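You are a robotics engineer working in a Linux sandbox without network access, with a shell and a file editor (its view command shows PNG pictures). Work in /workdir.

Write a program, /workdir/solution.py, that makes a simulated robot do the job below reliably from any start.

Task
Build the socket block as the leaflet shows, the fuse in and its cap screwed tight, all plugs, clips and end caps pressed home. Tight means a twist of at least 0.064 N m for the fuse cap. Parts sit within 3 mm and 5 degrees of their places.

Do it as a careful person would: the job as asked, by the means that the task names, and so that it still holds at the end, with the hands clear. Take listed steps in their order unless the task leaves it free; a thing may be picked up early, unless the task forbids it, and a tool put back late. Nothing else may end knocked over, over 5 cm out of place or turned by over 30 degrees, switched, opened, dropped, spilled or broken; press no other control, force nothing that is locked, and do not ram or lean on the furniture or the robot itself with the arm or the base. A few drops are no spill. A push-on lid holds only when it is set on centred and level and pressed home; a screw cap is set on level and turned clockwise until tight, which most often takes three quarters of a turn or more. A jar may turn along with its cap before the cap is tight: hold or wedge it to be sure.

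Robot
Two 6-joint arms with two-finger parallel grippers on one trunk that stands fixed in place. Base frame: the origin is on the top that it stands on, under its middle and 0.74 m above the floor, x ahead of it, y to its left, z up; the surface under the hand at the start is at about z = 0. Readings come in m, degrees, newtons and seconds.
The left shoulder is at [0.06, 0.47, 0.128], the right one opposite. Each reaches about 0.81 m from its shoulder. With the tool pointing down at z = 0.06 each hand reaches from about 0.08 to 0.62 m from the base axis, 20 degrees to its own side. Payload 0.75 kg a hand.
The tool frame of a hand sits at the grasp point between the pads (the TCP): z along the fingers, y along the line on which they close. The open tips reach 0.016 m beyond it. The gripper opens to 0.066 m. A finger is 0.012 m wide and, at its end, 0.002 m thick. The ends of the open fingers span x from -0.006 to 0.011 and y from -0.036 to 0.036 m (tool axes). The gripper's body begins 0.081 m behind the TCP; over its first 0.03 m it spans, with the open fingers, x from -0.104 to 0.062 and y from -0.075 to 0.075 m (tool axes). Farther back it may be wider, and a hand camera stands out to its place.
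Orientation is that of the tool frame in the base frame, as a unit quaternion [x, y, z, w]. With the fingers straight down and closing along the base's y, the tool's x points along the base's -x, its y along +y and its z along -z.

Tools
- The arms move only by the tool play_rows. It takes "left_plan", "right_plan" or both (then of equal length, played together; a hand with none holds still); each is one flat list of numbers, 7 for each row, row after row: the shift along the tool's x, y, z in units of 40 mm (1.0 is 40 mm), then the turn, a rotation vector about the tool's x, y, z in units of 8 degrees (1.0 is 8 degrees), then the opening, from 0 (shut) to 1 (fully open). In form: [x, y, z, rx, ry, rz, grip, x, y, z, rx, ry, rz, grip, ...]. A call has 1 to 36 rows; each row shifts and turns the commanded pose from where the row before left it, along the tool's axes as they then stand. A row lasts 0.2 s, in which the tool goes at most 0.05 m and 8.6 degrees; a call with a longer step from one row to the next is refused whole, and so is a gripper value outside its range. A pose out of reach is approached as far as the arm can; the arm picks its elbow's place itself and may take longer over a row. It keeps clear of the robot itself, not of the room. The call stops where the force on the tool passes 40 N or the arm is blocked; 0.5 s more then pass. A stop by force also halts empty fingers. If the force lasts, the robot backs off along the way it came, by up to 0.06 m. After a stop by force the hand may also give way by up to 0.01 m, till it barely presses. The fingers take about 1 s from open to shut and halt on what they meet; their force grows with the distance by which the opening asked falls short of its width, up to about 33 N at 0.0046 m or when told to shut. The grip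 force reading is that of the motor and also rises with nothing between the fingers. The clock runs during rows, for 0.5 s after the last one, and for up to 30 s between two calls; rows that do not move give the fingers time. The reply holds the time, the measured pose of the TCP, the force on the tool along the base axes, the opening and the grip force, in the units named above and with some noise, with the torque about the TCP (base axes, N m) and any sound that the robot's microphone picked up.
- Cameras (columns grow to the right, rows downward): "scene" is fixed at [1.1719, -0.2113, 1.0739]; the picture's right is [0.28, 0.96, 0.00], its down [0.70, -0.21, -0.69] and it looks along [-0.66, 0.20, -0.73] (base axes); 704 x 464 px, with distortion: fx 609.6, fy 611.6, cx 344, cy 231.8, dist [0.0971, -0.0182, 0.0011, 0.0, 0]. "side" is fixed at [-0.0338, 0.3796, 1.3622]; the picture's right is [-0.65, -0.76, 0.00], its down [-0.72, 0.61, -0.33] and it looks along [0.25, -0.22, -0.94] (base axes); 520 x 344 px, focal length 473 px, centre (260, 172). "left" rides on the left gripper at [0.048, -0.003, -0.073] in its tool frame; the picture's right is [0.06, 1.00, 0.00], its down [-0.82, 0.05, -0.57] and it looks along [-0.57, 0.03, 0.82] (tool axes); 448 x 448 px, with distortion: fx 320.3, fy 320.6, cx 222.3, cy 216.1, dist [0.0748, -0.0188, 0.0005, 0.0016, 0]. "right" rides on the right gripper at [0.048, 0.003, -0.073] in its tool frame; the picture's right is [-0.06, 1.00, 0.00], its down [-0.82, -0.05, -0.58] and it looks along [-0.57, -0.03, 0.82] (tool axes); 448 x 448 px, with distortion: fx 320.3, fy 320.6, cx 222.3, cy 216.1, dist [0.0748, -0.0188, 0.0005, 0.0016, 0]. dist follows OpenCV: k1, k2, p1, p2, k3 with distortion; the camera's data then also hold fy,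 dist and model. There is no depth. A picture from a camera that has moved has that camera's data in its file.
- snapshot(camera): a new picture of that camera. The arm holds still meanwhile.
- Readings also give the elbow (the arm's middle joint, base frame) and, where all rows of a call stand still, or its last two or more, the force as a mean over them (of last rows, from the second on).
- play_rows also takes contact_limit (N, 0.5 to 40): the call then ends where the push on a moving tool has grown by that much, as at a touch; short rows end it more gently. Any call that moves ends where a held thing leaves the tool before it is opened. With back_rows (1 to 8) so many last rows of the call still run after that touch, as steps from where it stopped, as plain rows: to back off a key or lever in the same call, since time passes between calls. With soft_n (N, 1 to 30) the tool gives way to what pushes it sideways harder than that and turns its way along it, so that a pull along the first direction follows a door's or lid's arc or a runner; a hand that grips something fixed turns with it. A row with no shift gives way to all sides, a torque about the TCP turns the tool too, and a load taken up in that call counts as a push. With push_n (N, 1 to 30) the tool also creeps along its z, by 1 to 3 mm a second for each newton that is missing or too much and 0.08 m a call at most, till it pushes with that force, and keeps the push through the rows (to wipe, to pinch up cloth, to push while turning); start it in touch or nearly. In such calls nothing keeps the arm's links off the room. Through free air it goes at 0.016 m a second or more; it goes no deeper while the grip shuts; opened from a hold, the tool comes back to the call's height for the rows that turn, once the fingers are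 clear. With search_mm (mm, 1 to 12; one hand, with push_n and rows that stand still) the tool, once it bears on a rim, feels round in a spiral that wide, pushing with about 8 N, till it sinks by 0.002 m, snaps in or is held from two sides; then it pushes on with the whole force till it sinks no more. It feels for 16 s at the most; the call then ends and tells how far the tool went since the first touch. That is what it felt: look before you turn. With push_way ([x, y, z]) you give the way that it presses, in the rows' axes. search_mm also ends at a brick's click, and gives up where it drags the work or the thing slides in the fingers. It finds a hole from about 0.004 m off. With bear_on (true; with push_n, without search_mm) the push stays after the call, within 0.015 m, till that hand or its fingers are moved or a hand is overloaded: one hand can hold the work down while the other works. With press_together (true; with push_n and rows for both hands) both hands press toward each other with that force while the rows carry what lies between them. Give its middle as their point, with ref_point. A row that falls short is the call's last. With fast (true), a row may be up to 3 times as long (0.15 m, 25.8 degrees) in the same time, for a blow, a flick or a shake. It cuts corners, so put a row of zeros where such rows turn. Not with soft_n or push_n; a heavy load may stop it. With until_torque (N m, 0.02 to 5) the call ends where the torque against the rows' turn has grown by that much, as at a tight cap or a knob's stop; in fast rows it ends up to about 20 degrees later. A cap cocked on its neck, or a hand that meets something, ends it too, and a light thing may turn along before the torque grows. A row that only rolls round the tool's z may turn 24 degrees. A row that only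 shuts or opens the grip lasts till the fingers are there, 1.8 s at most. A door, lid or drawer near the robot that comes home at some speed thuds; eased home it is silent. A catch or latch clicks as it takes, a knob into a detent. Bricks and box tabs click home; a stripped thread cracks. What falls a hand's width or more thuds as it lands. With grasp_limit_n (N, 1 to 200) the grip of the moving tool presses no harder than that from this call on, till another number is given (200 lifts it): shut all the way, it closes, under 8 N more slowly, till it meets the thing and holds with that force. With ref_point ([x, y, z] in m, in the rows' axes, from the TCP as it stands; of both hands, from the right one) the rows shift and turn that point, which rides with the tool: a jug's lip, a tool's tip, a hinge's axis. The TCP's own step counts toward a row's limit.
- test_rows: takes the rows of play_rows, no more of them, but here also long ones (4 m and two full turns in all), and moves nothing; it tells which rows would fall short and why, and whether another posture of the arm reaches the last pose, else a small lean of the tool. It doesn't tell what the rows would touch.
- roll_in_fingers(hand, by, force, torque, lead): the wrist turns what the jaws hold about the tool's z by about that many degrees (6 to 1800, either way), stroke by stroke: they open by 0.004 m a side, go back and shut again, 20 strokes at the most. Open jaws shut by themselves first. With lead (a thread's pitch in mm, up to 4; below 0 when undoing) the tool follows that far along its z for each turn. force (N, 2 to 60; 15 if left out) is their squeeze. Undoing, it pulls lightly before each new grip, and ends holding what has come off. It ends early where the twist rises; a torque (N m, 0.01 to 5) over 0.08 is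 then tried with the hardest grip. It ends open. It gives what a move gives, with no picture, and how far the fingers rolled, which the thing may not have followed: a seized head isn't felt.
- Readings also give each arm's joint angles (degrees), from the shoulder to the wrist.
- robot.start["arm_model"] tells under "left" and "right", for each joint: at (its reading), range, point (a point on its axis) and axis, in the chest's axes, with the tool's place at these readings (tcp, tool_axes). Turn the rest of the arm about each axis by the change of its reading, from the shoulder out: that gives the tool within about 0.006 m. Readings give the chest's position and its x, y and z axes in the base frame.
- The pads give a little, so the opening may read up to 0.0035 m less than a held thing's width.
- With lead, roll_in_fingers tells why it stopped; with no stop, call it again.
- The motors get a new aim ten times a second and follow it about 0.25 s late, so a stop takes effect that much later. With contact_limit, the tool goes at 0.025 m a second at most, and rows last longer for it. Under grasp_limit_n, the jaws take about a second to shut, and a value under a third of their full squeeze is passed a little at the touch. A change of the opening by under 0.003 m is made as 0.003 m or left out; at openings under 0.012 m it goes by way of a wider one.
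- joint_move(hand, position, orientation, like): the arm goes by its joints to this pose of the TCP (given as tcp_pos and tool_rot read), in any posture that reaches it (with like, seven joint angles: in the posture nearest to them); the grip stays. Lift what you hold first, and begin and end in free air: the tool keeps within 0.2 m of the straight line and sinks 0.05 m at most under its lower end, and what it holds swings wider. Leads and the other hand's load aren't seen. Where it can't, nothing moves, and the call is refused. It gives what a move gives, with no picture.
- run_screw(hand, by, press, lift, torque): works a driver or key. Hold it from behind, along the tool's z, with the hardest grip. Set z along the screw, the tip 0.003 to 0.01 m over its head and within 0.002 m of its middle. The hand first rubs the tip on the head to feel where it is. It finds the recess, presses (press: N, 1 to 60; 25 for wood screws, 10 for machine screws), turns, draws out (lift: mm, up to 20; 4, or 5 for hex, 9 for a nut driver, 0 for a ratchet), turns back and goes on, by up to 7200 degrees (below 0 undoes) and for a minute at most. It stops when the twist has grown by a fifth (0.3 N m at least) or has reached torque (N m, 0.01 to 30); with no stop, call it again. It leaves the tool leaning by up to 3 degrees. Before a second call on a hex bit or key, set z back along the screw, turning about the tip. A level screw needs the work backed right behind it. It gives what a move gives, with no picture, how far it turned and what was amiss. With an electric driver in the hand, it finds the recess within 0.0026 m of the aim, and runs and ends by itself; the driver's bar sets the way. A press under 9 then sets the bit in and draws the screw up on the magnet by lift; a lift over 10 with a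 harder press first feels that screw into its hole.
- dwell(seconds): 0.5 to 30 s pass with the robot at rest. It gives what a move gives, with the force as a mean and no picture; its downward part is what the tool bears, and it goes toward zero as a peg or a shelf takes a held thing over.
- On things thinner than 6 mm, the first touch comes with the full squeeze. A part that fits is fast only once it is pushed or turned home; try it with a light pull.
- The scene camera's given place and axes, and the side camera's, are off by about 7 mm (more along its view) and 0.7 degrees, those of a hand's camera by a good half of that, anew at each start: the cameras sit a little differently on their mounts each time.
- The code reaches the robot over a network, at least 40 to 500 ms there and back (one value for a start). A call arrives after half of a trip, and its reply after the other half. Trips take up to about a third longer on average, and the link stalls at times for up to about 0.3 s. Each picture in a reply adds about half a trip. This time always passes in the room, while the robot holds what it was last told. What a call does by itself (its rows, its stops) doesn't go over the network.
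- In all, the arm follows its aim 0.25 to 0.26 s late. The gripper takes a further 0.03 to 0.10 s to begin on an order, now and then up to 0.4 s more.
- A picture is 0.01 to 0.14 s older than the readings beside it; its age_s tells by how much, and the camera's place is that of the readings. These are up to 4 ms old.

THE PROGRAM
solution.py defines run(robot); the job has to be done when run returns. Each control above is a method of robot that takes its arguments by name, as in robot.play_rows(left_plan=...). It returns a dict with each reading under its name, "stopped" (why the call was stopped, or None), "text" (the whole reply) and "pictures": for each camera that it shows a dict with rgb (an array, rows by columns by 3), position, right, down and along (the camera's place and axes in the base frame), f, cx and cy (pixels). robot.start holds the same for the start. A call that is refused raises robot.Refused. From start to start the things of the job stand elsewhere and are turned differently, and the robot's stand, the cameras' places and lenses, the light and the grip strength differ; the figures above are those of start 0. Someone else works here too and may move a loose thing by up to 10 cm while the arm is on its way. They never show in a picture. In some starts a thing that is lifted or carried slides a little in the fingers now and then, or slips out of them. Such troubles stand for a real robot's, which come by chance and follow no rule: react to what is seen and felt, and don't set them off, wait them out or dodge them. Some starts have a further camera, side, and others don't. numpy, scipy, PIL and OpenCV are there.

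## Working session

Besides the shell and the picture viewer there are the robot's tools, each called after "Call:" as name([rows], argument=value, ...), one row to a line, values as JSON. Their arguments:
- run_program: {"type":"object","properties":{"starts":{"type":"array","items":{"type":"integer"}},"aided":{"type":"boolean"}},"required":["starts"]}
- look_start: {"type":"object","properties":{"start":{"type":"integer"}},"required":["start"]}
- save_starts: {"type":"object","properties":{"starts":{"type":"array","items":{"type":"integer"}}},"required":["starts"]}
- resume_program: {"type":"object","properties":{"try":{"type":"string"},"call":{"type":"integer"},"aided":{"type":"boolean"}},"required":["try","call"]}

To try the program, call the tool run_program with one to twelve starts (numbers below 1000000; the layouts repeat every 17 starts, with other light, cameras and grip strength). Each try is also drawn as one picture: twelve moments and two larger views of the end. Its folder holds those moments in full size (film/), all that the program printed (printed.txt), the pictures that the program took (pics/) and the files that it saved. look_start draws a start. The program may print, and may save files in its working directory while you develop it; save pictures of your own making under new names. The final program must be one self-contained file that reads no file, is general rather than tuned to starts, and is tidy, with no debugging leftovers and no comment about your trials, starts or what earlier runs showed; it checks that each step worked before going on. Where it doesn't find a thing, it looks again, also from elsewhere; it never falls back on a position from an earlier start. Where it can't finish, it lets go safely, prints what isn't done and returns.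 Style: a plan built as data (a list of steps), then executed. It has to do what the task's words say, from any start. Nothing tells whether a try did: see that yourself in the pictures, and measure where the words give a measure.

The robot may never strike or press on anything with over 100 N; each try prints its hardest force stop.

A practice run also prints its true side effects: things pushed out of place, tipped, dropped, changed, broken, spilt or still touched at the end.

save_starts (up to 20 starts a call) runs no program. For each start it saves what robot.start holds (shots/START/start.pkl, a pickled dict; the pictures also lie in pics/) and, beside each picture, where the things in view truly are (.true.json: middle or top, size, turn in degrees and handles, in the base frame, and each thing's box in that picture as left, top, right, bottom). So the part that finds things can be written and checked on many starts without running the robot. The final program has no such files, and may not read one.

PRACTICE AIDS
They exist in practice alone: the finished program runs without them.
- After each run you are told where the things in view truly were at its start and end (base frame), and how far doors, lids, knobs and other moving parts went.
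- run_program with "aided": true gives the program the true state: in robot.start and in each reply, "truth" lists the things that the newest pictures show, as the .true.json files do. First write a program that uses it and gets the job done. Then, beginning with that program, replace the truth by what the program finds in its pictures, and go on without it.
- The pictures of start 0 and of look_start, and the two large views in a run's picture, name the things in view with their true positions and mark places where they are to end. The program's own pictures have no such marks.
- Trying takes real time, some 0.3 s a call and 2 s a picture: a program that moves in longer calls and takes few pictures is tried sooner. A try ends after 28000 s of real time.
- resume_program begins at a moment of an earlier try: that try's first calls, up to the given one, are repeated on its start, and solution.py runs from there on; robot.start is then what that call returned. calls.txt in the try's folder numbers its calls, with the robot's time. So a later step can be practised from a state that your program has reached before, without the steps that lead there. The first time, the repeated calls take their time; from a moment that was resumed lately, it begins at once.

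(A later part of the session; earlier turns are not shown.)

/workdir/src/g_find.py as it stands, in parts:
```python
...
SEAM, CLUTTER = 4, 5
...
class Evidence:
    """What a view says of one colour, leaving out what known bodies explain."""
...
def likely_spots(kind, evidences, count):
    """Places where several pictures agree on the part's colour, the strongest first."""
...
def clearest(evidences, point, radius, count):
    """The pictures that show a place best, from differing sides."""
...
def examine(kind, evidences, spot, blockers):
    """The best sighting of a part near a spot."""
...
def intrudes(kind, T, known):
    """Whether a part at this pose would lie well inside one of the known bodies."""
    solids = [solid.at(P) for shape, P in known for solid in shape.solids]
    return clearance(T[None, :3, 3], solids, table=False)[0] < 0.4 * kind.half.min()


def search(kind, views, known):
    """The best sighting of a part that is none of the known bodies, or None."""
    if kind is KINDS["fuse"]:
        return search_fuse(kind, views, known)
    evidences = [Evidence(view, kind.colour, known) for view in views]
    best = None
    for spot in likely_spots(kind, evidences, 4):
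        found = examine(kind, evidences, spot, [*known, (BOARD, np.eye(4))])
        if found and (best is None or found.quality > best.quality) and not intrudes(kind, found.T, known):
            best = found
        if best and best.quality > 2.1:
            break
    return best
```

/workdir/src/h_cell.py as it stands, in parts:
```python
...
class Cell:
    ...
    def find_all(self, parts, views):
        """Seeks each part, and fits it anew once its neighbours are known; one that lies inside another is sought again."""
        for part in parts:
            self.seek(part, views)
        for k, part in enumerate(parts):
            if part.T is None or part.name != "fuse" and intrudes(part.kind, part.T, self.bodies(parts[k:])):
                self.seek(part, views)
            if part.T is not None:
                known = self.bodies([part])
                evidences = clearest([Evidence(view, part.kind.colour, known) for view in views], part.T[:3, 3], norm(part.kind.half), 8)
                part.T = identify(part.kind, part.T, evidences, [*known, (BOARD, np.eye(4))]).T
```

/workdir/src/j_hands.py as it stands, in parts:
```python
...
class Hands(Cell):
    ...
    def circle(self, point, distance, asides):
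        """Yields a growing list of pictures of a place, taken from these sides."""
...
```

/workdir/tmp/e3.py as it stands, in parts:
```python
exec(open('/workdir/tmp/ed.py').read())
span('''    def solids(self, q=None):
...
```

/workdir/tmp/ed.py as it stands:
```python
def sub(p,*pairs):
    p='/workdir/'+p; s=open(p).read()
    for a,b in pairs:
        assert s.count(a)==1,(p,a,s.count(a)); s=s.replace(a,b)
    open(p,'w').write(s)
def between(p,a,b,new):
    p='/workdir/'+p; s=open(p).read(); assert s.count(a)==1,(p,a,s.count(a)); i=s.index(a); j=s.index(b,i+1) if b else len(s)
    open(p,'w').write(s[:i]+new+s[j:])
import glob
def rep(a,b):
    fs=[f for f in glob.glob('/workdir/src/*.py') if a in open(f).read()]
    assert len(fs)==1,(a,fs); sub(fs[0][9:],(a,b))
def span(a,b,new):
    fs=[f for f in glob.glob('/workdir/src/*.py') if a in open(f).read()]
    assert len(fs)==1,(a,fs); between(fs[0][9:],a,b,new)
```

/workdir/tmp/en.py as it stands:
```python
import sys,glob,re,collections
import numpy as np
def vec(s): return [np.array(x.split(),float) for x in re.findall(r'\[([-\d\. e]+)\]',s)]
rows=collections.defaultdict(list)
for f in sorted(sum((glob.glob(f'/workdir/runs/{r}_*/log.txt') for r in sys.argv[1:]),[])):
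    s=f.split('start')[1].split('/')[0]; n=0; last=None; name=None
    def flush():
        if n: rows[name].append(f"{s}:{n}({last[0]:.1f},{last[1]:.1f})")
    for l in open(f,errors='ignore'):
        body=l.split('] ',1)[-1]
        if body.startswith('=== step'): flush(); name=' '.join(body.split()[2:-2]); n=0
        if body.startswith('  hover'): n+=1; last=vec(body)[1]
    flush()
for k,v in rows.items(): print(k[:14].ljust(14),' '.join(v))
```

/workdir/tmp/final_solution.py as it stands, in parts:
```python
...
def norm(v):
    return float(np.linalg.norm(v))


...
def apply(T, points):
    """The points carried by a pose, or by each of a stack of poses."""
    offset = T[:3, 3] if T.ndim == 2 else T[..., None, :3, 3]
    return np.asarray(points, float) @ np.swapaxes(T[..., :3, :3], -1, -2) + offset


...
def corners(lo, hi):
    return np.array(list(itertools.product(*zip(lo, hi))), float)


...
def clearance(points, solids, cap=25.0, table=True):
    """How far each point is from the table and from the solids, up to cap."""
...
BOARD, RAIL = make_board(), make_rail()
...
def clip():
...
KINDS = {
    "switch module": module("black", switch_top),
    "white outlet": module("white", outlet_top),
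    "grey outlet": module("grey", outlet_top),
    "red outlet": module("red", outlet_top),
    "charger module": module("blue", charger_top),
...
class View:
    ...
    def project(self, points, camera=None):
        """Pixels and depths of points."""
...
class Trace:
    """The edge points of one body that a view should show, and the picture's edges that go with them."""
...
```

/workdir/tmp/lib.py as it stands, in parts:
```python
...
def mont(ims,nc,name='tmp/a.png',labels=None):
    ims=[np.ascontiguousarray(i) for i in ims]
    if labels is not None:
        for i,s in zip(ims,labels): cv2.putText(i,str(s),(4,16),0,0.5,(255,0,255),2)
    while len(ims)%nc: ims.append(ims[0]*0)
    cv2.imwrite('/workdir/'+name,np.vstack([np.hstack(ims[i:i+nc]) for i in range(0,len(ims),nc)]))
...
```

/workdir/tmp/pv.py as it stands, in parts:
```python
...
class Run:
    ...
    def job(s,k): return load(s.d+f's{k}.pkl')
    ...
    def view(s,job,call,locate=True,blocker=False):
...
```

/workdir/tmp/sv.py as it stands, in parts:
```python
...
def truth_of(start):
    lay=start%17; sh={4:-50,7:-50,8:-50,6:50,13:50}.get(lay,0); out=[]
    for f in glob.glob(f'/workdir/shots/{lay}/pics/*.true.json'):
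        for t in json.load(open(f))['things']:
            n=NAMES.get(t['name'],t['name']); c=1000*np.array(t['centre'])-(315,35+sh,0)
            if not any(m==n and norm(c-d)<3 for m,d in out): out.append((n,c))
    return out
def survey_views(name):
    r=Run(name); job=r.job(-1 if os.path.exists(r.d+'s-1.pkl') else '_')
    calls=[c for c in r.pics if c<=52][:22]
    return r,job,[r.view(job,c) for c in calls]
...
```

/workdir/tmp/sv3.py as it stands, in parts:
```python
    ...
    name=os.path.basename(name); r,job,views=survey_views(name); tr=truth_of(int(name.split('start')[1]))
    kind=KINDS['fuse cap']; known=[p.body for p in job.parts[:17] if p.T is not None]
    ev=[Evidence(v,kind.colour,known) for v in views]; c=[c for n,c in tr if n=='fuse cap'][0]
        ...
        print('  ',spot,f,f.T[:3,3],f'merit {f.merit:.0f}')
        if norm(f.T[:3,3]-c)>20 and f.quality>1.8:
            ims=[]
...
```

```bash
cd /workdir && export OMP_NUM_THREADS=1 && grep -n "def corners" -A3 src/*.py; python3 - <<'EOF'
exec(open('/workdir/tmp/ed.py').read())
rep('''    return clearance(T[None, :3, 3], solids, table=False)[0] < 0.4 * kind.half.min()
''','''    return (clearance(apply(T, 0.6 * corners(-kind.half, kind.half)), solids) < 0).mean() > 0.45
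''')
rep('''part.T is None or part.name != "fuse" and intrudes(''','''part.T is None or intrudes(''')
EOF
(python3 tmp/sv.py runs/029_start4[23] runs/030_start50 runs/027_start3[0-3] > tmp/o1.txt 2>&1 &  python3 tmp/sv.py runs/031_start5[79] runs/031_start60 runs/028_* > tmp/o2.txt 2>&1; wait); cat tmp/o1.txt tmp/o2.txt; grep -an "" runs/031_start57/log.txt | sed -n '/\[655\]/,/\[878\]/p' | cut -d: -f2- | cut -c1-150 | grep -av "feel [0-2]" | head -120
```

```text
src/b_shape.py:5:def corners(lo, hi):
src/b_shape.py-6-    return np.array(list(itertools.product(*zip(lo, hi))), float)
src/b_shape.py-7-
src/b_shape.py-8-
029_start42 26s white stick 0 q1.58 e0.56 | fuse cap 1 q1.60 e0.65
029_start43 24s fuse cap 1 q1.92 e0.91
030_start50 28s plug timer WRONG 999 q1.19 e0.52 | fuse cap 1 q1.89 e0.81
027_start30 20s fuse cap WRONG 612 q1.88 e0.76 at [ 66. 313.  20.]
027_start31 24s fuse cap 1 q1.95 e0.91
027_start32 23s fuse cap 0 q1.42 e0.60
027_start33 26s fuse cap 1 q1.87 e0.88
031_start57 24s fuse cap 1 q1.94 e0.92
031_start59 29s white outlet 0 q1.65 e0.64 | fuse cap 1 q1.91 e0.91
031_start60 21s fuse cap 1 q1.93 e0.92
028_start2 24s white stick 0 q1.64 e0.58 | fuse cap 1 q1.91 e0.91
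028_start30 21s fuse cap 1 q1.89 e0.90
028_start31 23s fuse cap 1 q1.95 e0.92
028_start34 27s fuse cap 1 q1.52 e0.65
[655] measure end cap [ 1.47  0.03  0.08  0.22  0.38 -0.52] edges 0.91/72 at [  -0.01 -159.91   34.71] -90.6 rail [-0.72  0.58 -0.03]
[655] RESULT end cap True [-0.01  0.39  0.81  0.66  0.42 -0.57]
[655] saved s7 {'snap': 4, 'pop': 2}
[655] === step 8 fuse t 1183.8
[660] measure switch module [-0.11 -0.31  0.    0.01 -0.    0.08] edges 0.81/285 at [ -0.68 126.54  37.92] -89.8 rail [-0.46  0.39  0.01]
[665] confirm fuse [ 0.01  0.3  -1.    2.67 -2.6  -0.38] <fill 0.40 edges 0.81/30 q 2.01 lead 99>
[665] plan fuse [('pick', 'right', 4), ('pass', 'right', 53), ('fit', 'left', 0)]
[667] before grasp fuse [ 0.47 -0.03  0.08 -0.06  0.1   0.  ] <fill 0.40 edges 0.71/18 q 1.82 lead 0> <cam 0.96/210 ok 1.4>
[672] at grasp fuse [-0.35  0.76 -0.13  0.2   0.06 -0.09] sweep 7.0 width 20.7
[673] closed 5.1 of 6.0 [-0.04  0.86 -0.13  0.2   0.06 -0.09]
[675] inspect 1 fuse [ 0.64 -0.29 -0.23  0.07  1.18 -0.  ] share 0.90 of 17 lead 99 width 5.1 <cam 0.96/192 ok 0.8>
[675] plan fuse [('pass', 'right', 61), ('fit', 'left', 0)]
[678] inspect 1 fuse [ 0.29 -0.27 -0.14  0.05  0.81 -0.  ] share 0.84 of 17 lead 99 width 5.1 <cam 1.00/3 UNTRUSTED 0.1>
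[680] hand over fuse [ 1.91 -0.24  2.77  0.7   0.84 -0.32] share 0.92 of 22 <cam 0.93/94 ok 2.0> [0.62, 0.92, 0.42, 0.58, 0.58]
[684] at grasp fuse [ 0.09  0.4   0.1  -0.23 -0.05  0.09] sweep 4.5 width 15.2
[685] closed 5.1 of 6.0 [-0.18  0.41  0.02 -0.18  0.1   0.29]
[689] inspect 1 fuse [ 1.01  0.16  0.23 -0.06  0.28  0.  ] share 0.83 of 22 lead 99 width 5.1 <cam 0.94/150 ok 1.9>
[689] plan fuse [('fit', 'left', 0)]
[694] inspect 2 fuse [ 0.29  0.1   3.05 -0.11 -0.27 -0.  ] share 0.88 of 43 lead 99 width 5.1 <cam 0.88/253 ok 1.2> <cam 0.92/301 ok 1.1>
[694] measure switch module [-0.18  0.16  0.12 -0.15  0.17 -0.31] edges 0.84/270 at [ -0.57 126.8   38.04] -90.1 rail [-0.79  0.3  -0.01]
[698]   hover [0. 0.] [ 0.04 -0.08  1.   -0.2   0.04 -0.03]
[702]   feel 3 [-0.12 -0.23 -0.24  0.02 -0.24 -0.14] [2.9, -3.5, 14.9]
[704] inspect 1 fuse [ 0.25 -0.18 -0.1   0.04  0.48 -0.  ] share 0.93 of 21 lead 99 width 5.1 
[706]   hover [0.2 0.4] [ 0.18  0.02  2.43  0.05  0.01 -0.11]
[710]   feel 3 [ 0.38  1.2  -0.24  0.08 -0.14  0.12] [0.6, 0.3, 11.7]
[712] inspect 1 fuse [ 0.42 -0.26 -0.2   0.04  0.99 -0.  ] share 0.92 of 21 lead 99 width 5.1 
[714]   hover [ 0.2 -0.2] [-0.22 -0.49  1.73  0.05  0.01 -0.12]
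[718]   feel 3 [ 0.04 -0.41 -0.28 -0.18 -0.12  0.12] [-0.2, 0.2, 11.7]
[720] inspect 1 fuse [ 0.46 -0.26 -0.24  0.06  1.1  -0.  ] share 0.91 of 21 lead 99 width 5.1 
[723]   hover [-0.6  0.4] [-0.21  0.43  2.44  0.05  0.01 -0.01]
[727]   feel 3 [-0.94  0.79 -0.26 -0.24 -0.21  0.11] [-2.2, 2.1, 7.6]
[729] inspect 1 fuse [ 0.42 -0.22 -0.23  0.03  1.01 -0.  ] share 0.82 of 21 lead 99 width 5.1 
[732]   hover [0.8 0. ] [ 0.57 -0.49  1.83  0.05  0.01 -0.02]
[736]   feel 3 [ 0.84 -0.94 -0.17 -0.29 -0.31 -0.14] [0.3, -2.0, 9.3]
[738] inspect 1 fuse [ 0.46 -0.22 -0.26  0.04  1.15 -0.  ] share 0.85 of 21 lead 99 width 5.1 
[739]   hover [0.6 0.4] [ 0.37  0.72  2.43 -0.16 -0.12 -0.02]
[743]   feel 3 [ 0.76  0.08 -0.26 -0.08 -0.18 -0.04] [2.7, -0.6, 13.9]
[745] inspect 1 fuse [ 0.94 -0.3   0.25  0.08  0.39 -0.  ] share 0.79 of 22 lead 99 width 5.1 
[748]   hover [-1.  -0.4] [-0.84 -0.29  1.22 -0.11 -0.02 -0.03]
[752]   feel 3 [-0.66 -0.62 -0.48 -0.18 -0.12  0.11] [5.4, -5.3, 16.8]
[754] inspect 1 fuse [ 0.52 -0.24  0.06  0.09  2.69 -0.  ] share 0.86 of 22 lead 99 width 5.1 
[756]   hover [-0.2  0.6] [-0.12  0.53  2.34  0.05  0.01  0.04]
[760]   feel 3 [-0.14  0.08 -0.36 -0.08 -0.18  0.01] [-0.5, -0.4, 12.1]
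[762] inspect 1 fuse [ 1.06 -0.28  0.29  0.03  0.43 -0.  ] share 0.76 of 22 lead 99 width 5.1 
[766]   hover [1.  0.6] [ 1.16  0.75  1.3   0.02  0.18 -0.02]
[770]   feel 3 [ 1.74  0.16 -0.75 -0.2  -0.37  0.11] [3.6, -4.2, 15.2]
[772] inspect 1 fuse [-0.1  -0.11 -0.16  0.02  0.4  -0.  ] share 0.80 of 22 lead 99 width 5.1 
[776]   hover [-1.2  0. ] [-1.32 -0.3   2.04 -0.03 -0.1   0.39]
[780]   feel 3 [-1.04 -0.43 -0.25 -0.09 -0.18  0.11] [-6.5, 7.8, 3.0]
[782] inspect 1 fuse [-0.09 -0.08 -0.16  0.    0.42 -0.  ] share 0.81 of 22 lead 99 width 5.1 
[782] TROUBLE Trouble('the fuse finds no way into its place') 
[783] plan fuse [('fit', 'left', 0)]
[789] inspect 2 fuse [ 1.25 -0.18 -0.1   0.01  5.73  0.  ] share 0.84 of 45 lead 99 width 5.1 <cam 0.88/260 ok 1.1> <cam 0.92/301 ok 0.9>
[789] measure switch module [ 0.16 -0.02 -0.01 -0.03 -0.05 -0.09] edges 0.82/264 at [ -0.66 126.8   38.03] -90.2 rail [-0.59  0.28 -0.03]
[794]   hover [0. 0.] [-0.24  0.33  1.75  0.13  0.09 -0.12]
[798]   feel 3 [ 0.22 -0.03  0.07 -0.07 -0.19  0.06] [-3.7, 2.3, 5.3]
[800] inspect 1 fuse [ 0.08  0.03  0.07  0.   -0.05  0.  ] share 0.85 of 24 lead 99 width 5.1 
[806]   hover [-0.4  0. ] [-1.13  1.31  0.17  0.21  0.04 -0.03]
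[810]   feel 3 [ 0.21 -0.46 -0.24 -0.28 -0.33 -0.2 ] [1.5, -2.4, 14.0]
[812] inspect 1 fuse [ 0.27 -0.03 -0.06 -0.01  0.34  0.  ] share 0.86 of 24 lead 99 width 5.1 
[813]   hover [-0.6  0.4] [-0.55  0.13  1.53  0.03  0.15 -0.18]
[817]   feel 3 [-0.1  -0.36 -0.34 -0.29 -0.33 -0.1 ] [3.2, -4.1, 13.5]
[819] inspect 1 fuse [ 0.55 -0.12 -0.27  0.03  1.07 -0.  ] share 0.89 of 25 lead 99 width 5.1 
[820]   hover [-0.4  0.8] [-0.74  0.92  1.36  0.06 -0.   -0.03]
[824]   feel 3 [ 0.11  0.35 -0.34 -0.29 -0.32 -0.1 ] [-0.7, 0.5, 7.9]
[826] inspect 1 fuse [ 0.81 -0.11 -0.44  0.    1.64 -0.  ] share 0.85 of 25 lead 99 width 5.1 
[827]   hover [-0.8  0.4] [-0.77  0.6   2.15 -0.32 -0.17 -0.09]
[831]   feel 3 [-0.68  0.18 -0.05 -0.17 -0.13  0.05] [0.8, -2.0, 13.6]
[833] inspect 1 fuse [ 0.81 -0.08 -0.42 -0.02  1.55  0.  ] share 0.79 of 25 lead 99 width 5.1 
[837]   hover [0.8 0.8] [ 0.46  0.87  3.02  0.11  0.25 -0.11]
[841]   feel 3 [ 1.19 -0.05 -0.54 -0.28 -0.32 -0.05] [0.9, -1.7, 12.1]
[843] inspect 1 fuse [ 1.43  0.02  0.23 -0.02  1.    0.  ] share 0.81 of 26 lead 99 width 5.1 
[845]   hover [0.  1.2] [ 0.14  0.73  1.54 -0.03  0.06 -0.03]
[849]   feel 3 [ 0.12  0.89 -0.05 -0.16 -0.13 -0.04] [-0.5, 0.1, 10.6]
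[851] inspect 1 fuse [ 1.1   0.04 -0.35 -0.01  4.23  0.  ] share 0.88 of 27 lead 99 width 5.1 
[851] TROUBLE Slip('the fuse has slid in the left hand') 
[852] plan fuse [('fit', 'left', 10)]
[858] inspect 2 fuse [-0.09 -0.01  0.14  0.02  0.16 -0.  ] share 0.94 of 44 lead 99 width 5.1 <cam 0.65/159 ok 0.9> <cam 0.90/307 ok 0.7>
[858] measure switch module [ 0.21  0.19 -0.11  0.28  0.05 -0.37] edges 0.77/265 at [ -1.54 126.86  37.92] -90.6 rail [ 0.27  0.4  -0.14]
[862]   hover [0. 0.] [-0.07  0.16  1.73  0.24  0.03 -0.05]
[864]   sink 1 [ 0.06  0.18  5.7   0.08 -0.03 -0.11]
[865]   sink 2 [-0.16  0.32 -1.31 -0.33 -0.37  0.14]
[865]   sink 3 [-0.16  0.32 -1.31 -0.33 -0.37  0.14]
[865]   sink None [-0.16  0.32 -1.31 -0.33 -0.37  0.14]
[865]   sink 1 [-0.16  0.32 10.69 -0.33 -0.37  0.14]
[866]   sink 2 [ 0.22  0.49  0.33 -0.32 -0.22  0.05]
[866]   sink 3 [ 0.22  0.49  0.33 -0.32 -0.22  0.05]
[866]   sink None [ 0.22  0.49  0.33 -0.32 -0.22  0.05]
[874] measure switch module [-0.1  -0.42 -0.01 -0.12 -0.11  0.84] edges 0.77/278 at [ -0.64 126.52  37.9 ] -89.7 rail [-0.29  0.32  0.06]
[878] measure fuse [-0.41  0.48 -0.01 -0.07 -0.14  0.  ] edges 0.89/26 at [ -0.91 116.86  57.91] 60.3 rail [-0.31  0.29  0.11]
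```

```bash
cd /workdir && export OMP_NUM_THREADS=1 && sed -i "s/known=\[p.body for p in job.parts\[:17\] if p.T is not None\]/[setattr(p,'T',None) for p in job.parts[:18]]; job.find_all(job.parts[:17],views); known=[p.body for p in job.parts[:17] if p.T is not None]/; s/f.quality>1.8/f.quality>1.7/" tmp/sv3.py && python3 tmp/sv3.py 027_start30; python3 tmp/en.py 03 2>&1 | tail -30
```

```text
027_start30 [ 159. -292.   20.] [('end cap', array([-97., 257.,  21.])), ('end cap', array([ 71., 218.,  19.]))] [array([-100.18,  256.01,   21.2 ]), array([ 71.95, 221.38,  19.03])]
   [ 160. -292.   18.] <fill 0.09 edges 0.89/100 q 1.88 lead 10> [ 159.22 -291.87   19.21] merit 62
   [ 68. 312.   8.] <fill 0.24 edges 0.75/20 q 1.74 lead 1> [ 65.57 313.02  20.45] merit 8
```

View /workdir/tmp/a.png

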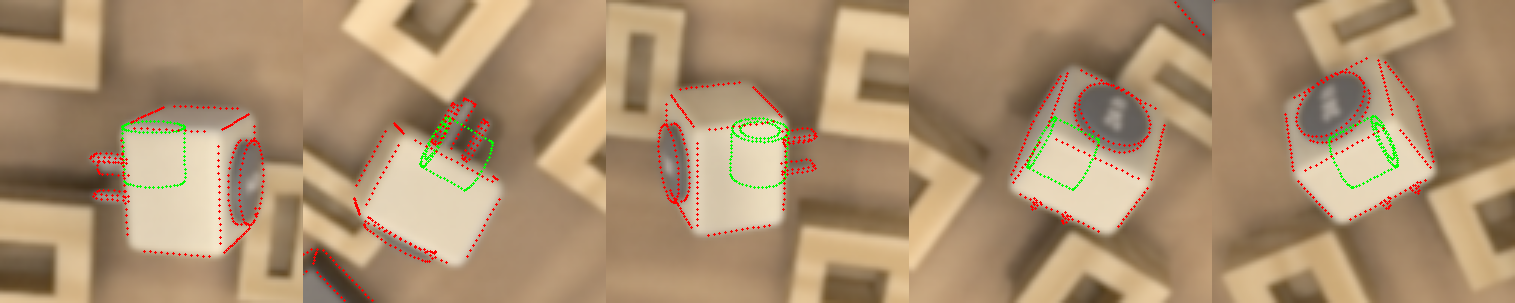

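```bash
cd /workdir && export OMP_NUM_THREADS=1 && python3 - <<'EOF'
exec(open('/workdir/tmp/ed.py').read())
span('''    best = None
    for spot in likely_spots(kind, evidences, 4):''',None,'''    best, top = None, -np.inf
    for spot in likely_spots(kind, evidences, 4):
        found = examine(kind, evidences, spot, [*known, (BOARD, np.eye(4))])
        rating = -np.inf if found is None or intrudes(kind, found.T, known) else found.quality - 12 / (found.node.expected + 5)
        if rating > top:
            best, top = found, rating
        if top > 2.05:
            break
    return best
''')
rep('''    """The best sighting of a part that is none of the known bodies, or None."""''','''    """The best sighting of a part that is none of the known bodies, or None; one of which little shows counts for less."""''')
EOF
cat tmp/en.py; (python3 tmp/sv.py runs/027_* runs/029_start4[23] runs/030_start50 > tmp/o1.txt 2>&1 &  python3 tmp/sv.py runs/031_start5[79] runs/031_start60 runs/026_* runs/025_* > tmp/o2.txt 2>&1; wait); cat tmp/o1.txt tmp/o2.txt
```

```text
import sys,glob,re,collections
import numpy as np
def vec(s): return [np.array(x.split(),float) for x in re.findall(r'\[([-\d\. e]+)\]',s)]
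rows=collections.defaultdict(list)
for f in sorted(sum((glob.glob(f'/workdir/runs/{r}_*/log.txt') for r in sys.argv[1:]),[])):
    s=f.split('start')[1].split('/')[0]; n=0; last=None; name=None
    def flush():
        if n: rows[name].append(f"{s}:{n}({last[0]:.1f},{last[1]:.1f})")
    for l in open(f,errors='ignore'):
        body=l.split('] ',1)[-1]
        if body.startswith('=== step'): flush(); name=' '.join(body.split()[2:-2]); n=0
        if body.startswith('  hover'): n+=1; last=vec(body)[1]
    flush()
for k,v in rows.items(): print(k[:14].ljust(14),' '.join(v))
027_start29 24s fuse cap 1 q1.86 e0.82
027_start30 24s fuse cap 1 q1.88 e0.89
027_start31 26s fuse cap 1 q1.95 e0.91
027_start32 25s fuse cap 0 q1.42 e0.60
027_start33 30s fuse cap 1 q1.87 e0.88
027_start34 30s fuse cap 1 q1.45 e0.61
027_start35 25s fuse cap 1 q1.95 e0.92
027_start36 28s fuse cap 1 q1.95 e0.93
029_start42 26s white stick 0 q1.58 e0.56 | fuse cap 1 q1.60 e0.65
029_start43 25s fuse cap 1 q1.92 e0.91
030_start50 30s plug timer WRONG 999 q1.19 e0.52 | fuse cap 1 q1.89 e0.81
031_start57 28s fuse cap 1 q1.94 e0.92
031_start59 32s white outlet 0 q1.65 e0.64 | fuse cap 1 q1.91 e0.91
031_start60 21s fuse cap 1 q1.93 e0.92
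026_start0 27s fuse cap 1 q2.07 e0.91
026_start12 25s fuse cap 1 q1.76 e0.82
026_start15 27s fuse cap 1 q1.39 e0.59
026_start3 24s fuse cap 1 q1.98 e0.91
026_start5 24s fuse cap 1 q1.87 e0.92
026_start9 23s fuse cap WRONG 447 q1.49 e0.41 at [-286. -413.   10.]
Traceback (most recent call last):
  File "/workdir/tmp/sv.py", line 18, in <module>
    name=os.path.basename(name); r,job,views=survey_views(name); tr=truth_of(int(name.split('start')[1]))
                                             ~~~~~~~~~~~~^^^^^^
  File "/workdir/tmp/sv.py", line 13, in survey_views
    r=Run(name); job=r.job(-1 if os.path.exists(r.d+'s-1.pkl') else '_')
  File "<string>", line 11, in __init__
FileNotFoundError: [Errno 2] No such file or directory: '/workdir/runs/025_start17/calls.txt'
```

```bash
cd /workdir && export OMP_NUM_THREADS=1 && cat > tmp/sv4.py <<'EOF'
src=open('/workdir/tmp/sv.py').read().split("if __name__")[0]; exec(src)
rows=[]
for name in sys.argv[1:]:
    name=os.path.basename(name); r,job,views=survey_views(name); tr=truth_of(int(name.split('start')[1]))
    kind=KINDS['fuse cap']; known=[p.body for p in job.parts[:17] if p.T is not None]
    ev=[Evidence(v,kind.colour,known) for v in views]; c=[c for n,c in tr if n=='fuse cap'][0]
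    print(name,c)
    for k,spot in enumerate(likely_spots(kind,ev,4)):
        f=examine(kind,ev,spot,[*known,(BOARD,np.eye(4))])
        if f is None: continue
        print('  ',spot,f,f.T[:3,3],f'merit {f.merit:.0f} up {f.T[2,2]:.2f}')
        if norm(f.T[:3,3]-c)<20 or f.quality>1.45:
            ims=[]
            for e in (clearest(ev,f.T[:3,3],17,5)*3)[:5]:
                p=e.view.project(f.T[:3,3])[0].astype(int)
                a=cv2.resize(cv2.getRectSubPix(np.uint8(255*(np.clip(e.view.image,0,255)/255)**.6),(61,61),tuple(map(float,p)))[:,:,::-1],None,fx=3,fy=3)
                for q in Trace(e.view,e.view.pose,kind.shape,f.T).pixels: cv2.circle(a,tuple(int(x) for x in np.round((q-p+30.5)*3-0.5)),1,(0,255,0),-1)
                ims.append(a)
            rows.append(np.hstack(ims))
cv2.imwrite('/workdir/tmp/a.png',np.vstack(rows))
EOF
python3 tmp/sv4.py 026_start9 027_start32 027_start34 029_start42; python3 tmp/en.py 029 030 031 | cut -c1-420
```

```text
026_start9 [ 156. -344.   20.]
   [-280. -412.   18.] <fill 0.71 edges 0.30/92 q 1.32 lead 2> [-291.26 -415.41    6.71] merit 118 up 0.19
   [ 156. -344.   18.] <fill 0.19 edges 0.63/102 q 1.46 lead 2> [ 155.95 -344.83   20.13] merit 49 up -0.04
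   [-264. -408.   18.] <fill 0.66 edges 0.41/110 q 1.49 lead 2> [-280.68 -411.91   11.47] merit 120 up -0.10
   [-212. -412.    8.] <fill 0.36 edges 0.43/110 q 1.22 lead 3> [-215.5  -415.37    6.86] merit 62 up 0.31
027_start32 [ 193. -293.   20.]
   [ 196. -292.   18.] <fill 0.22 edges 0.60/107 q 1.42 lead 3> [ 193.67 -292.49   20.23] merit 52 up -0.07
   [-216.  528.    8.] <fill 0.23 edges 0.20/67 q 0.64 lead 4> [-212.19  522.47    9.65] merit 19 up 0.13
   [-280. -408.   18.] <fill 0.25 edges 0.38/95 q 1.01 lead 3> [-286.52 -414.01   12.92] merit 44 up 0.06
027_start34 [ 203. -379.   20.]
   [ 204. -380.   18.] <fill 0.24 edges 0.61/98 q 1.45 lead 3> [ 204.02 -380.72   18.62] merit 53 up -0.29
   [-212.  344.    8.] <fill 0.24 edges 0.47/98 q 1.18 lead 8> [-211.96  346.18    8.75] merit 41 up 0.28
   [108. 276.   8.] <fill 0.49 edges 0.64/18 q 1.76 lead 1> [105.97 276.97  10.67] merit 10 up 0.07
   [-200.  356.    8.] <fill 0.24 edges 0.47/98 q 1.19 lead 6> [-211.48  346.4     9.  ] merit 42 up 0.28
029_start42 [ 125. -398.   20.]
   [ 124. -400.   18.] <fill 0.30 edges 0.65/95 q 1.60 lead 2> [ 125.4  -399.09   19.65] merit 62 up -0.08
   [-212. -364.    8.] <fill 0.34 edges 0.36/73 q 1.07 lead 1> [-217.97 -365.51    7.62] merit 47 up 0.05
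   [-160.  460.    8.] <fill 0.33 edges 0.47/105 q 1.27 lead 5> [-163.93  454.65    6.75] merit 62 up 0.39
   [-160.  512.    8.] <fill 0.31 edges 0.46/109 q 1.23 lead 7> [-162.78  505.5     7.67] merit 57 up 0.34
0 end cap      37:1(0.4,-0.2) 38:1(0.0,-0.1) 39:1(-0.2,0.1) 40:1(-0.3,-0.0) 41:1(-0.3,-0.2) 42:1(-0.0,0.2) 43:1(0.2,-0.2) 44:1(-0.0,0.1) 45:2(0.3,-0.0) 46:1(-0.4,-0.1) 47:1(0.4,0.2) 48:1(-0.4,0.3) 49:1(-0.2,-0.1) 50:1(-0.1,0.5) 51:1(0.9,-0.8) 52:1(-0.2,-0.3) 53:1(0.4,-0.8) 54:1(0.3,-0.1) 55:1(0.1,-0.5) 56:1(0.2,-0.2) 57:1(0.1,-0.1) 58:1(-0.2,-0.4) 59:1(-0.1,-0.7) 60:1(0.4,-0.0)
7 end cap      37:1(-0.1,0.1) 38:1(0.1,-0.2) 39:1(0.3,-0.1) 40:1(-0.1,-0.2) 41:1(-0.4,0.1) 42:4(0.5,-0.0) 43:4(-0.1,-0.3) 44:1(-0.1,-0.3) 45:1(-0.5,0.0) 46:1(0.1,0.1) 47:1(0.4,0.2) 48:1(0.1,-0.2) 49:1(0.2,-0.4) 50:1(0.1,-0.2) 51:1(-0.0,-0.3) 52:1(0.2,-0.0) 53:1(-0.1,-0.2) 54:2(-0.4,0.2) 55:1(0.1,0.3) 56:1(0.6,0.6) 57:3(-0.7,0.1) 58:1(0.3,-0.4) 59:1(-0.0,0.5) 60:1(0.2,0.4)
8 fuse         37:1(-0.0,0.0) 38:1(-0.4,0.2) 39:1(-0.1,-0.0) 40:1(-0.0,-0.2) 41:1(-0.1,0.6) 42:2(0.1,-0.3) 43:1(0.3,0.1) 44:2(0.4,0.4) 45:1(-0.3,0.1) 46:1(-0.4,0.3) 47:1(-0.2,0.1) 48:1(0.4,-0.2) 49:2(-0.3,0.2) 50:1(0.2,-0.2) 51:1(0.4,-0.2) 52:1(0.2,0.2) 53:2(0.5,-0.3) 54:1(-0.2,-0.4) 55:1(0.0,-0.1) 56:10(-0.3,-0.4) 57:18(-0.1,0.2) 58:1(0.2,-0.2) 59:2(-0.0,0.5) 60:1(-0.3,0.0)
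10 clip        37:1(-0.4,0.1) 38:1(-0.3,-0.1) 39:2(0.1,-0.4) 40:2(0.3,-0.1) 41:2(-0.1,0.4) 42:1(-0.2,-0.5) 43:1(-0.0,0.3) 44:1(-0.0,0.4) 45:1(-0.0,-0.1) 46:1(0.1,-0.0) 47:1(-0.3,-0.3) 48:1(-0.1,-0.2) 49:1(-0.1,-0.3) 50:1(-0.3,0.3) 51:1(0.0,-0.2) 52:1(0.2,-0.3) 53:1(-0.5,-0.1) 54:1(-0.2,-0.4) 55:5(-1.7,1.2) 56:1(-0.3,-0.2) 58:1(-0.4,0.2) 59:1(0.2,-0.2) 60:1(-0.2,0.1)
11 clip        37:1(-0.2,0.1) 38:1(-0.0,-0.1) 39:3(-0.2,-0.3) 40:1(-0.2,-0.5) 41:2(0.3,0.4) 42:1(0.2,0.4) 43:1(-0.3,-0.8) 44:1(0.2,-0.3) 45:6(1.9,0.1) 46:1(-0.2,-0.3) 47:4(0.0,0.7) 48:1(0.1,-0.1) 49:2(0.3,-0.8) 50:1(-0.3,-0.1) 51:1(-0.1,-0.3) 52:1(-0.3,0.1) 53:1(0.1,0.1) 54:2(-0.5,-0.1) 55:1(0.1,0.0) 56:1(-0.2,0.2) 58:1(0.3,0.3) 59:1(0.0,0.2) 60:1(-0.1,-0.4)
12 outlet test 37:1(-0.0,-0.4) 38:1(0.3,-0.4) 39:1(-0.1,-0.0) 40:1(0.3,-0.0) 41:1(0.0,0.3) 42:1(-0.2,-0.3) 43:1(0.2,-0.1) 44:1(-0.1,0.0) 45:1(-0.3,-0.3) 46:1(-0.4,0.3) 47:1(-0.2,0.1) 48:1(0.2,-0.2) 49:1(0.0,0.3) 50:1(-0.0,-0.1) 51:2(0.3,-0.0) 52:1(-0.2,-0.3) 53:1(-0.6,-0.1) 54:1(0.1,0.3) 55:1(-0.1,0.1) 56:1(0.2,0.1) 58:1(0.1,0.2) 59:1(0.1,0.0) 60:1(-0.2,0.3)
13 plug timer  37:1(-0.1,-1.1) 38:1(0.2,0.0) 39:1(0.3,0.4) 40:1(-0.3,0.0) 41:1(0.1,-0.2) 42:1(-1.1,-0.3) 43:1(0.2,-0.1) 44:1(-0.3,0.2) 45:1(-0.4,0.0) 46:1(0.0,0.3) 47:1(-0.2,0.3) 48:1(-0.4,-0.0) 49:1(0.4,-0.1) 50:1(0.4,0.0) 51:1(0.2,-0.3) 52:1(-0.1,-0.4) 53:1(0.4,-0.1) 54:1(-0.3,0.2) 55:1(0.1,-0.4) 56:1(0.1,0.0) 58:1(-0.3,-0.1) 59:1(0.0,0.3) 60:1(-0.3,-0.1)
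14 phone charg 37:1(0.1,0.0) 38:1(0.4,0.3) 39:1(-0.1,-0.1) 40:1(0.5,-0.2) 41:1(-0.1,-0.1) 42:1(-0.0,-0.2) 43:1(0.0,0.1) 44:1(0.4,-0.1) 45:1(0.3,-0.2) 46:1(0.5,-0.1) 47:1(0.0,0.3) 48:1(-0.3,0.8) 49:1(-0.3,-0.4) 50:2(0.2,-0.0) 51:1(0.1,-0.3) 52:1(-0.4,-0.1) 53:1(-0.3,-0.3) 54:1(-0.2,-0.0) 55:1(0.1,-0.0) 56:1(0.4,0.1) 58:1(-0.2,0.3) 59:1(-0.1,-0.3) 60:1(0.2,0.1)
15 purple stic 37:1(0.1,-0.0) 38:1(0.1,-0.5) 39:1(-0.2,-0.5) 40:1(0.2,-0.0) 41:3(0.1,-0.2) 42:1(-0.3,0.2) 43:1(-0.0,0.1) 44:2(-0.4,-0.6) 45:2(0.4,0.4) 46:1(-0.3,-0.4) 47:1(-0.0,-0.1) 48:1(0.1,-0.4) 49:1(0.5,0.2) 50:1(-0.1,0.1) 51:1(-0.2,0.1) 52:4(0.1,-1.3) 53:1(0.0,-0.2) 54:1(-0.1,0.6) 55:1(0.2,-0.2) 56:1(0.1,-0.1) 58:1(0.3,0.2) 59:1(0.3,-0.3) 60:1(0.3,0.0)
16 pink stick  37:1(0.3,-0.2) 38:1(0.1,0.3) 39:1(0.3,0.2) 40:1(0.4,-0.3) 41:5(-0.2,0.5) 42:1(-0.2,0.1) 43:1(-0.0,-0.3) 44:1(0.3,0.1) 45:1(-0.2,0.1) 46:1(-0.1,0.2) 47:1(-0.0,-0.1) 48:1(0.1,0.0) 49:1(0.1,-0.2) 50:1(0.4,-0.3) 51:1(-0.3,0.0) 52:1(-0.4,-0.2) 53:1(0.4,-0.1) 54:1(-0.2,-0.2) 55:1(0.3,-0.1) 56:1(0.1,-0.1) 58:1(0.1,0.1) 59:1(-0.1,-0.6) 60:1(0.4,-0.2)
17 teal stick  37:2(-0.3,0.1) 38:1(0.0,-0.3) 39:1(0.3,-0.3) 40:14(0.4,-0.4) 41:2(0.1,0.4) 42:1(-0.3,0.0) 43:2(-0.4,-0.4) 44:1(0.0,0.1) 45:1(-0.3,0.3) 46:1(0.4,0.3) 47:1(0.3,0.1) 48:1(0.3,0.2) 49:1(-0.1,-0.2) 50:1(-0.2,-0.2) 51:1(-0.2,0.3) 52:1(-0.5,0.2) 53:1(0.2,-0.1) 54:1(0.2,-0.4) 55:1(-0.2,0.5) 56:1(-0.0,-0.1) 58:1(-0.3,-0.0) 59:1(0.2,-0.1) 60:1(0.0,-0.2)
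18 white stick 37:2(-0.4,-0.3) 38:1(-0.6,0.1) 39:2(0.5,-0.1) 40:1(0.1,-0.3) 41:11(-0.0,-0.3) 42:1(0.4,0.3) 43:1(0.2,0.3) 44:1(-0.3,-0.4) 45:1(-0.5,-0.1) 46:1(0.4,-0.1) 47:1(-0.5,-0.1) 48:1(-0.3,0.1) 49:1(0.0,-0.2) 50:1(0.4,-0.2) 51:1(0.1,-0.3) 52:1(-0.2,0.1) 53:1(-0.0,0.1) 54:1(-0.2,0.2) 55:1(0.0,-0.4) 56:1(0.3,-0.2) 58:1(-0.2,-0.2) 59:1(-0.1,-0.3) 60:1(-0.1,0.5)
```

View /workdir/tmp/a.png

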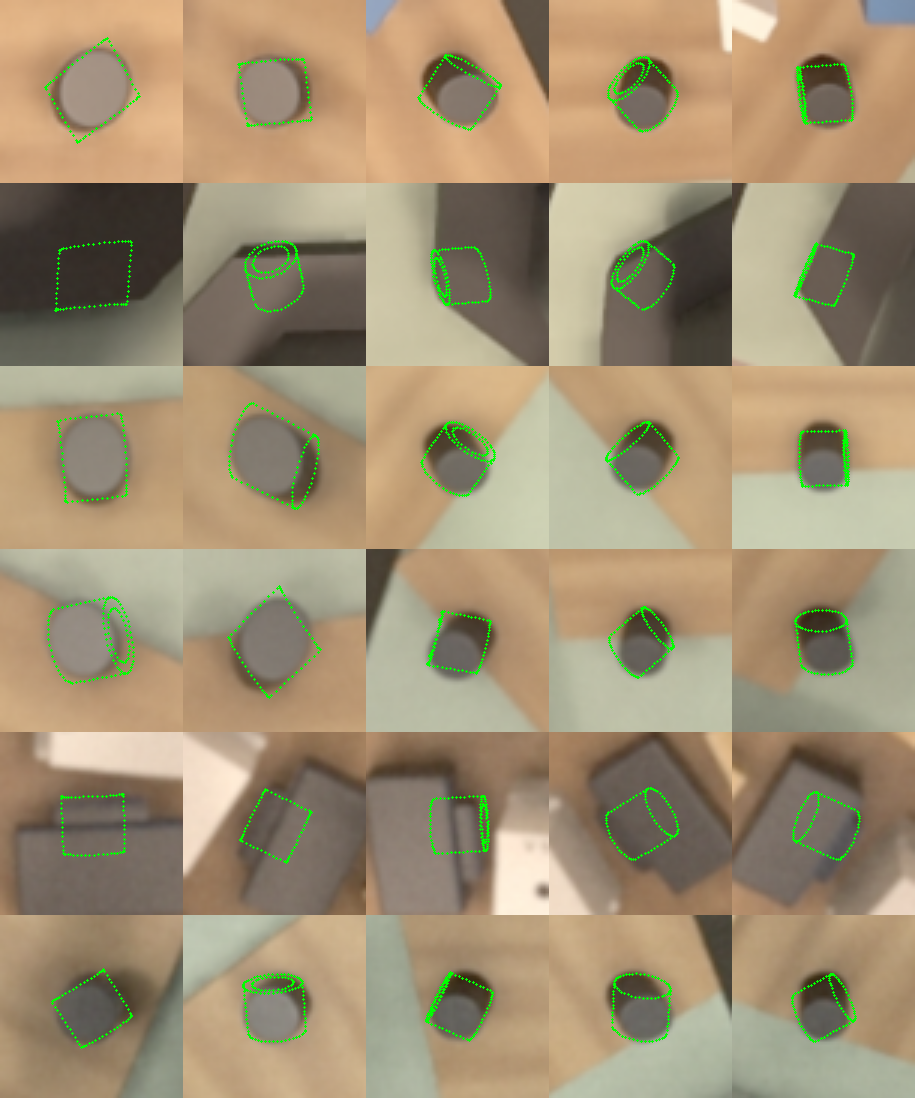

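```bash
cd /workdir && export OMP_NUM_THREADS=1 && grep -n "^def axes" -A7 src/a_geom.py; cat > tmp/sv5.py <<'EOF'
src=open('/workdir/tmp/sv.py').read().split("if __name__")[0]; exec(src)
ims=[]
for name in sys.argv[1:]:
    r,job,views=survey_views(name); print(job.calibration.base[:3,3],[s.lo.round() for s in job.clutter])
    ev=[Evidence(v,'black',[]) for v in views]
    for side in (-1,1):
      for e in (clearest(ev,apply(job.calibration.base,np.array([60,side*380,10.])),17,2)*2)[:2]:
        a=np.uint8(255*(np.clip(e.view.image,0,255)/255)**.6)[:,:,::-1].copy()
        m=np.uint8(e.view.ground==CLUTTER); a[cv2.morphologyEx(m,cv2.MORPH_GRADIENT,np.ones((2,2)))>0]=(0,0,255)
        ims.append(a)
mont(ims,4)
EOF
python3 tmp/sv5.py 026_start9 031_start57
```

```text
83:def axes(z, y):
84-    """The rotation with this z axis whose y axis is nearest to y."""
85-    z = unit(np.asarray(z, float))
86-    x = unit(np.cross(y, z))
87-    return np.c_[x, np.cross(z, x), z]
88-
89-
90-def wrap(degrees, period=360.0):
[-306.37  -57.87    0.  ] [array([ 220., -212.,    0.]), array([   8., -760.,    0.]), array([-352., -113.,    0.]), array([-342.,  -98.,    0.]), array([-347., -648.,    0.]), array([-303., -597.,    0.]), array([-357.,  292.,    0.]), array([-312.,  343.,    0.])]
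[-303.67 -109.17    0.  ] [array([ 220., -212.,    0.]), array([   8., -760.,    0.]), array([-349., -165.,    0.]), array([-339., -150.,    0.]), array([-342., -699.,    0.]), array([-298., -648.,    0.]), array([-356.,  241.,    0.]), array([-312.,  292.,    0.])]
```

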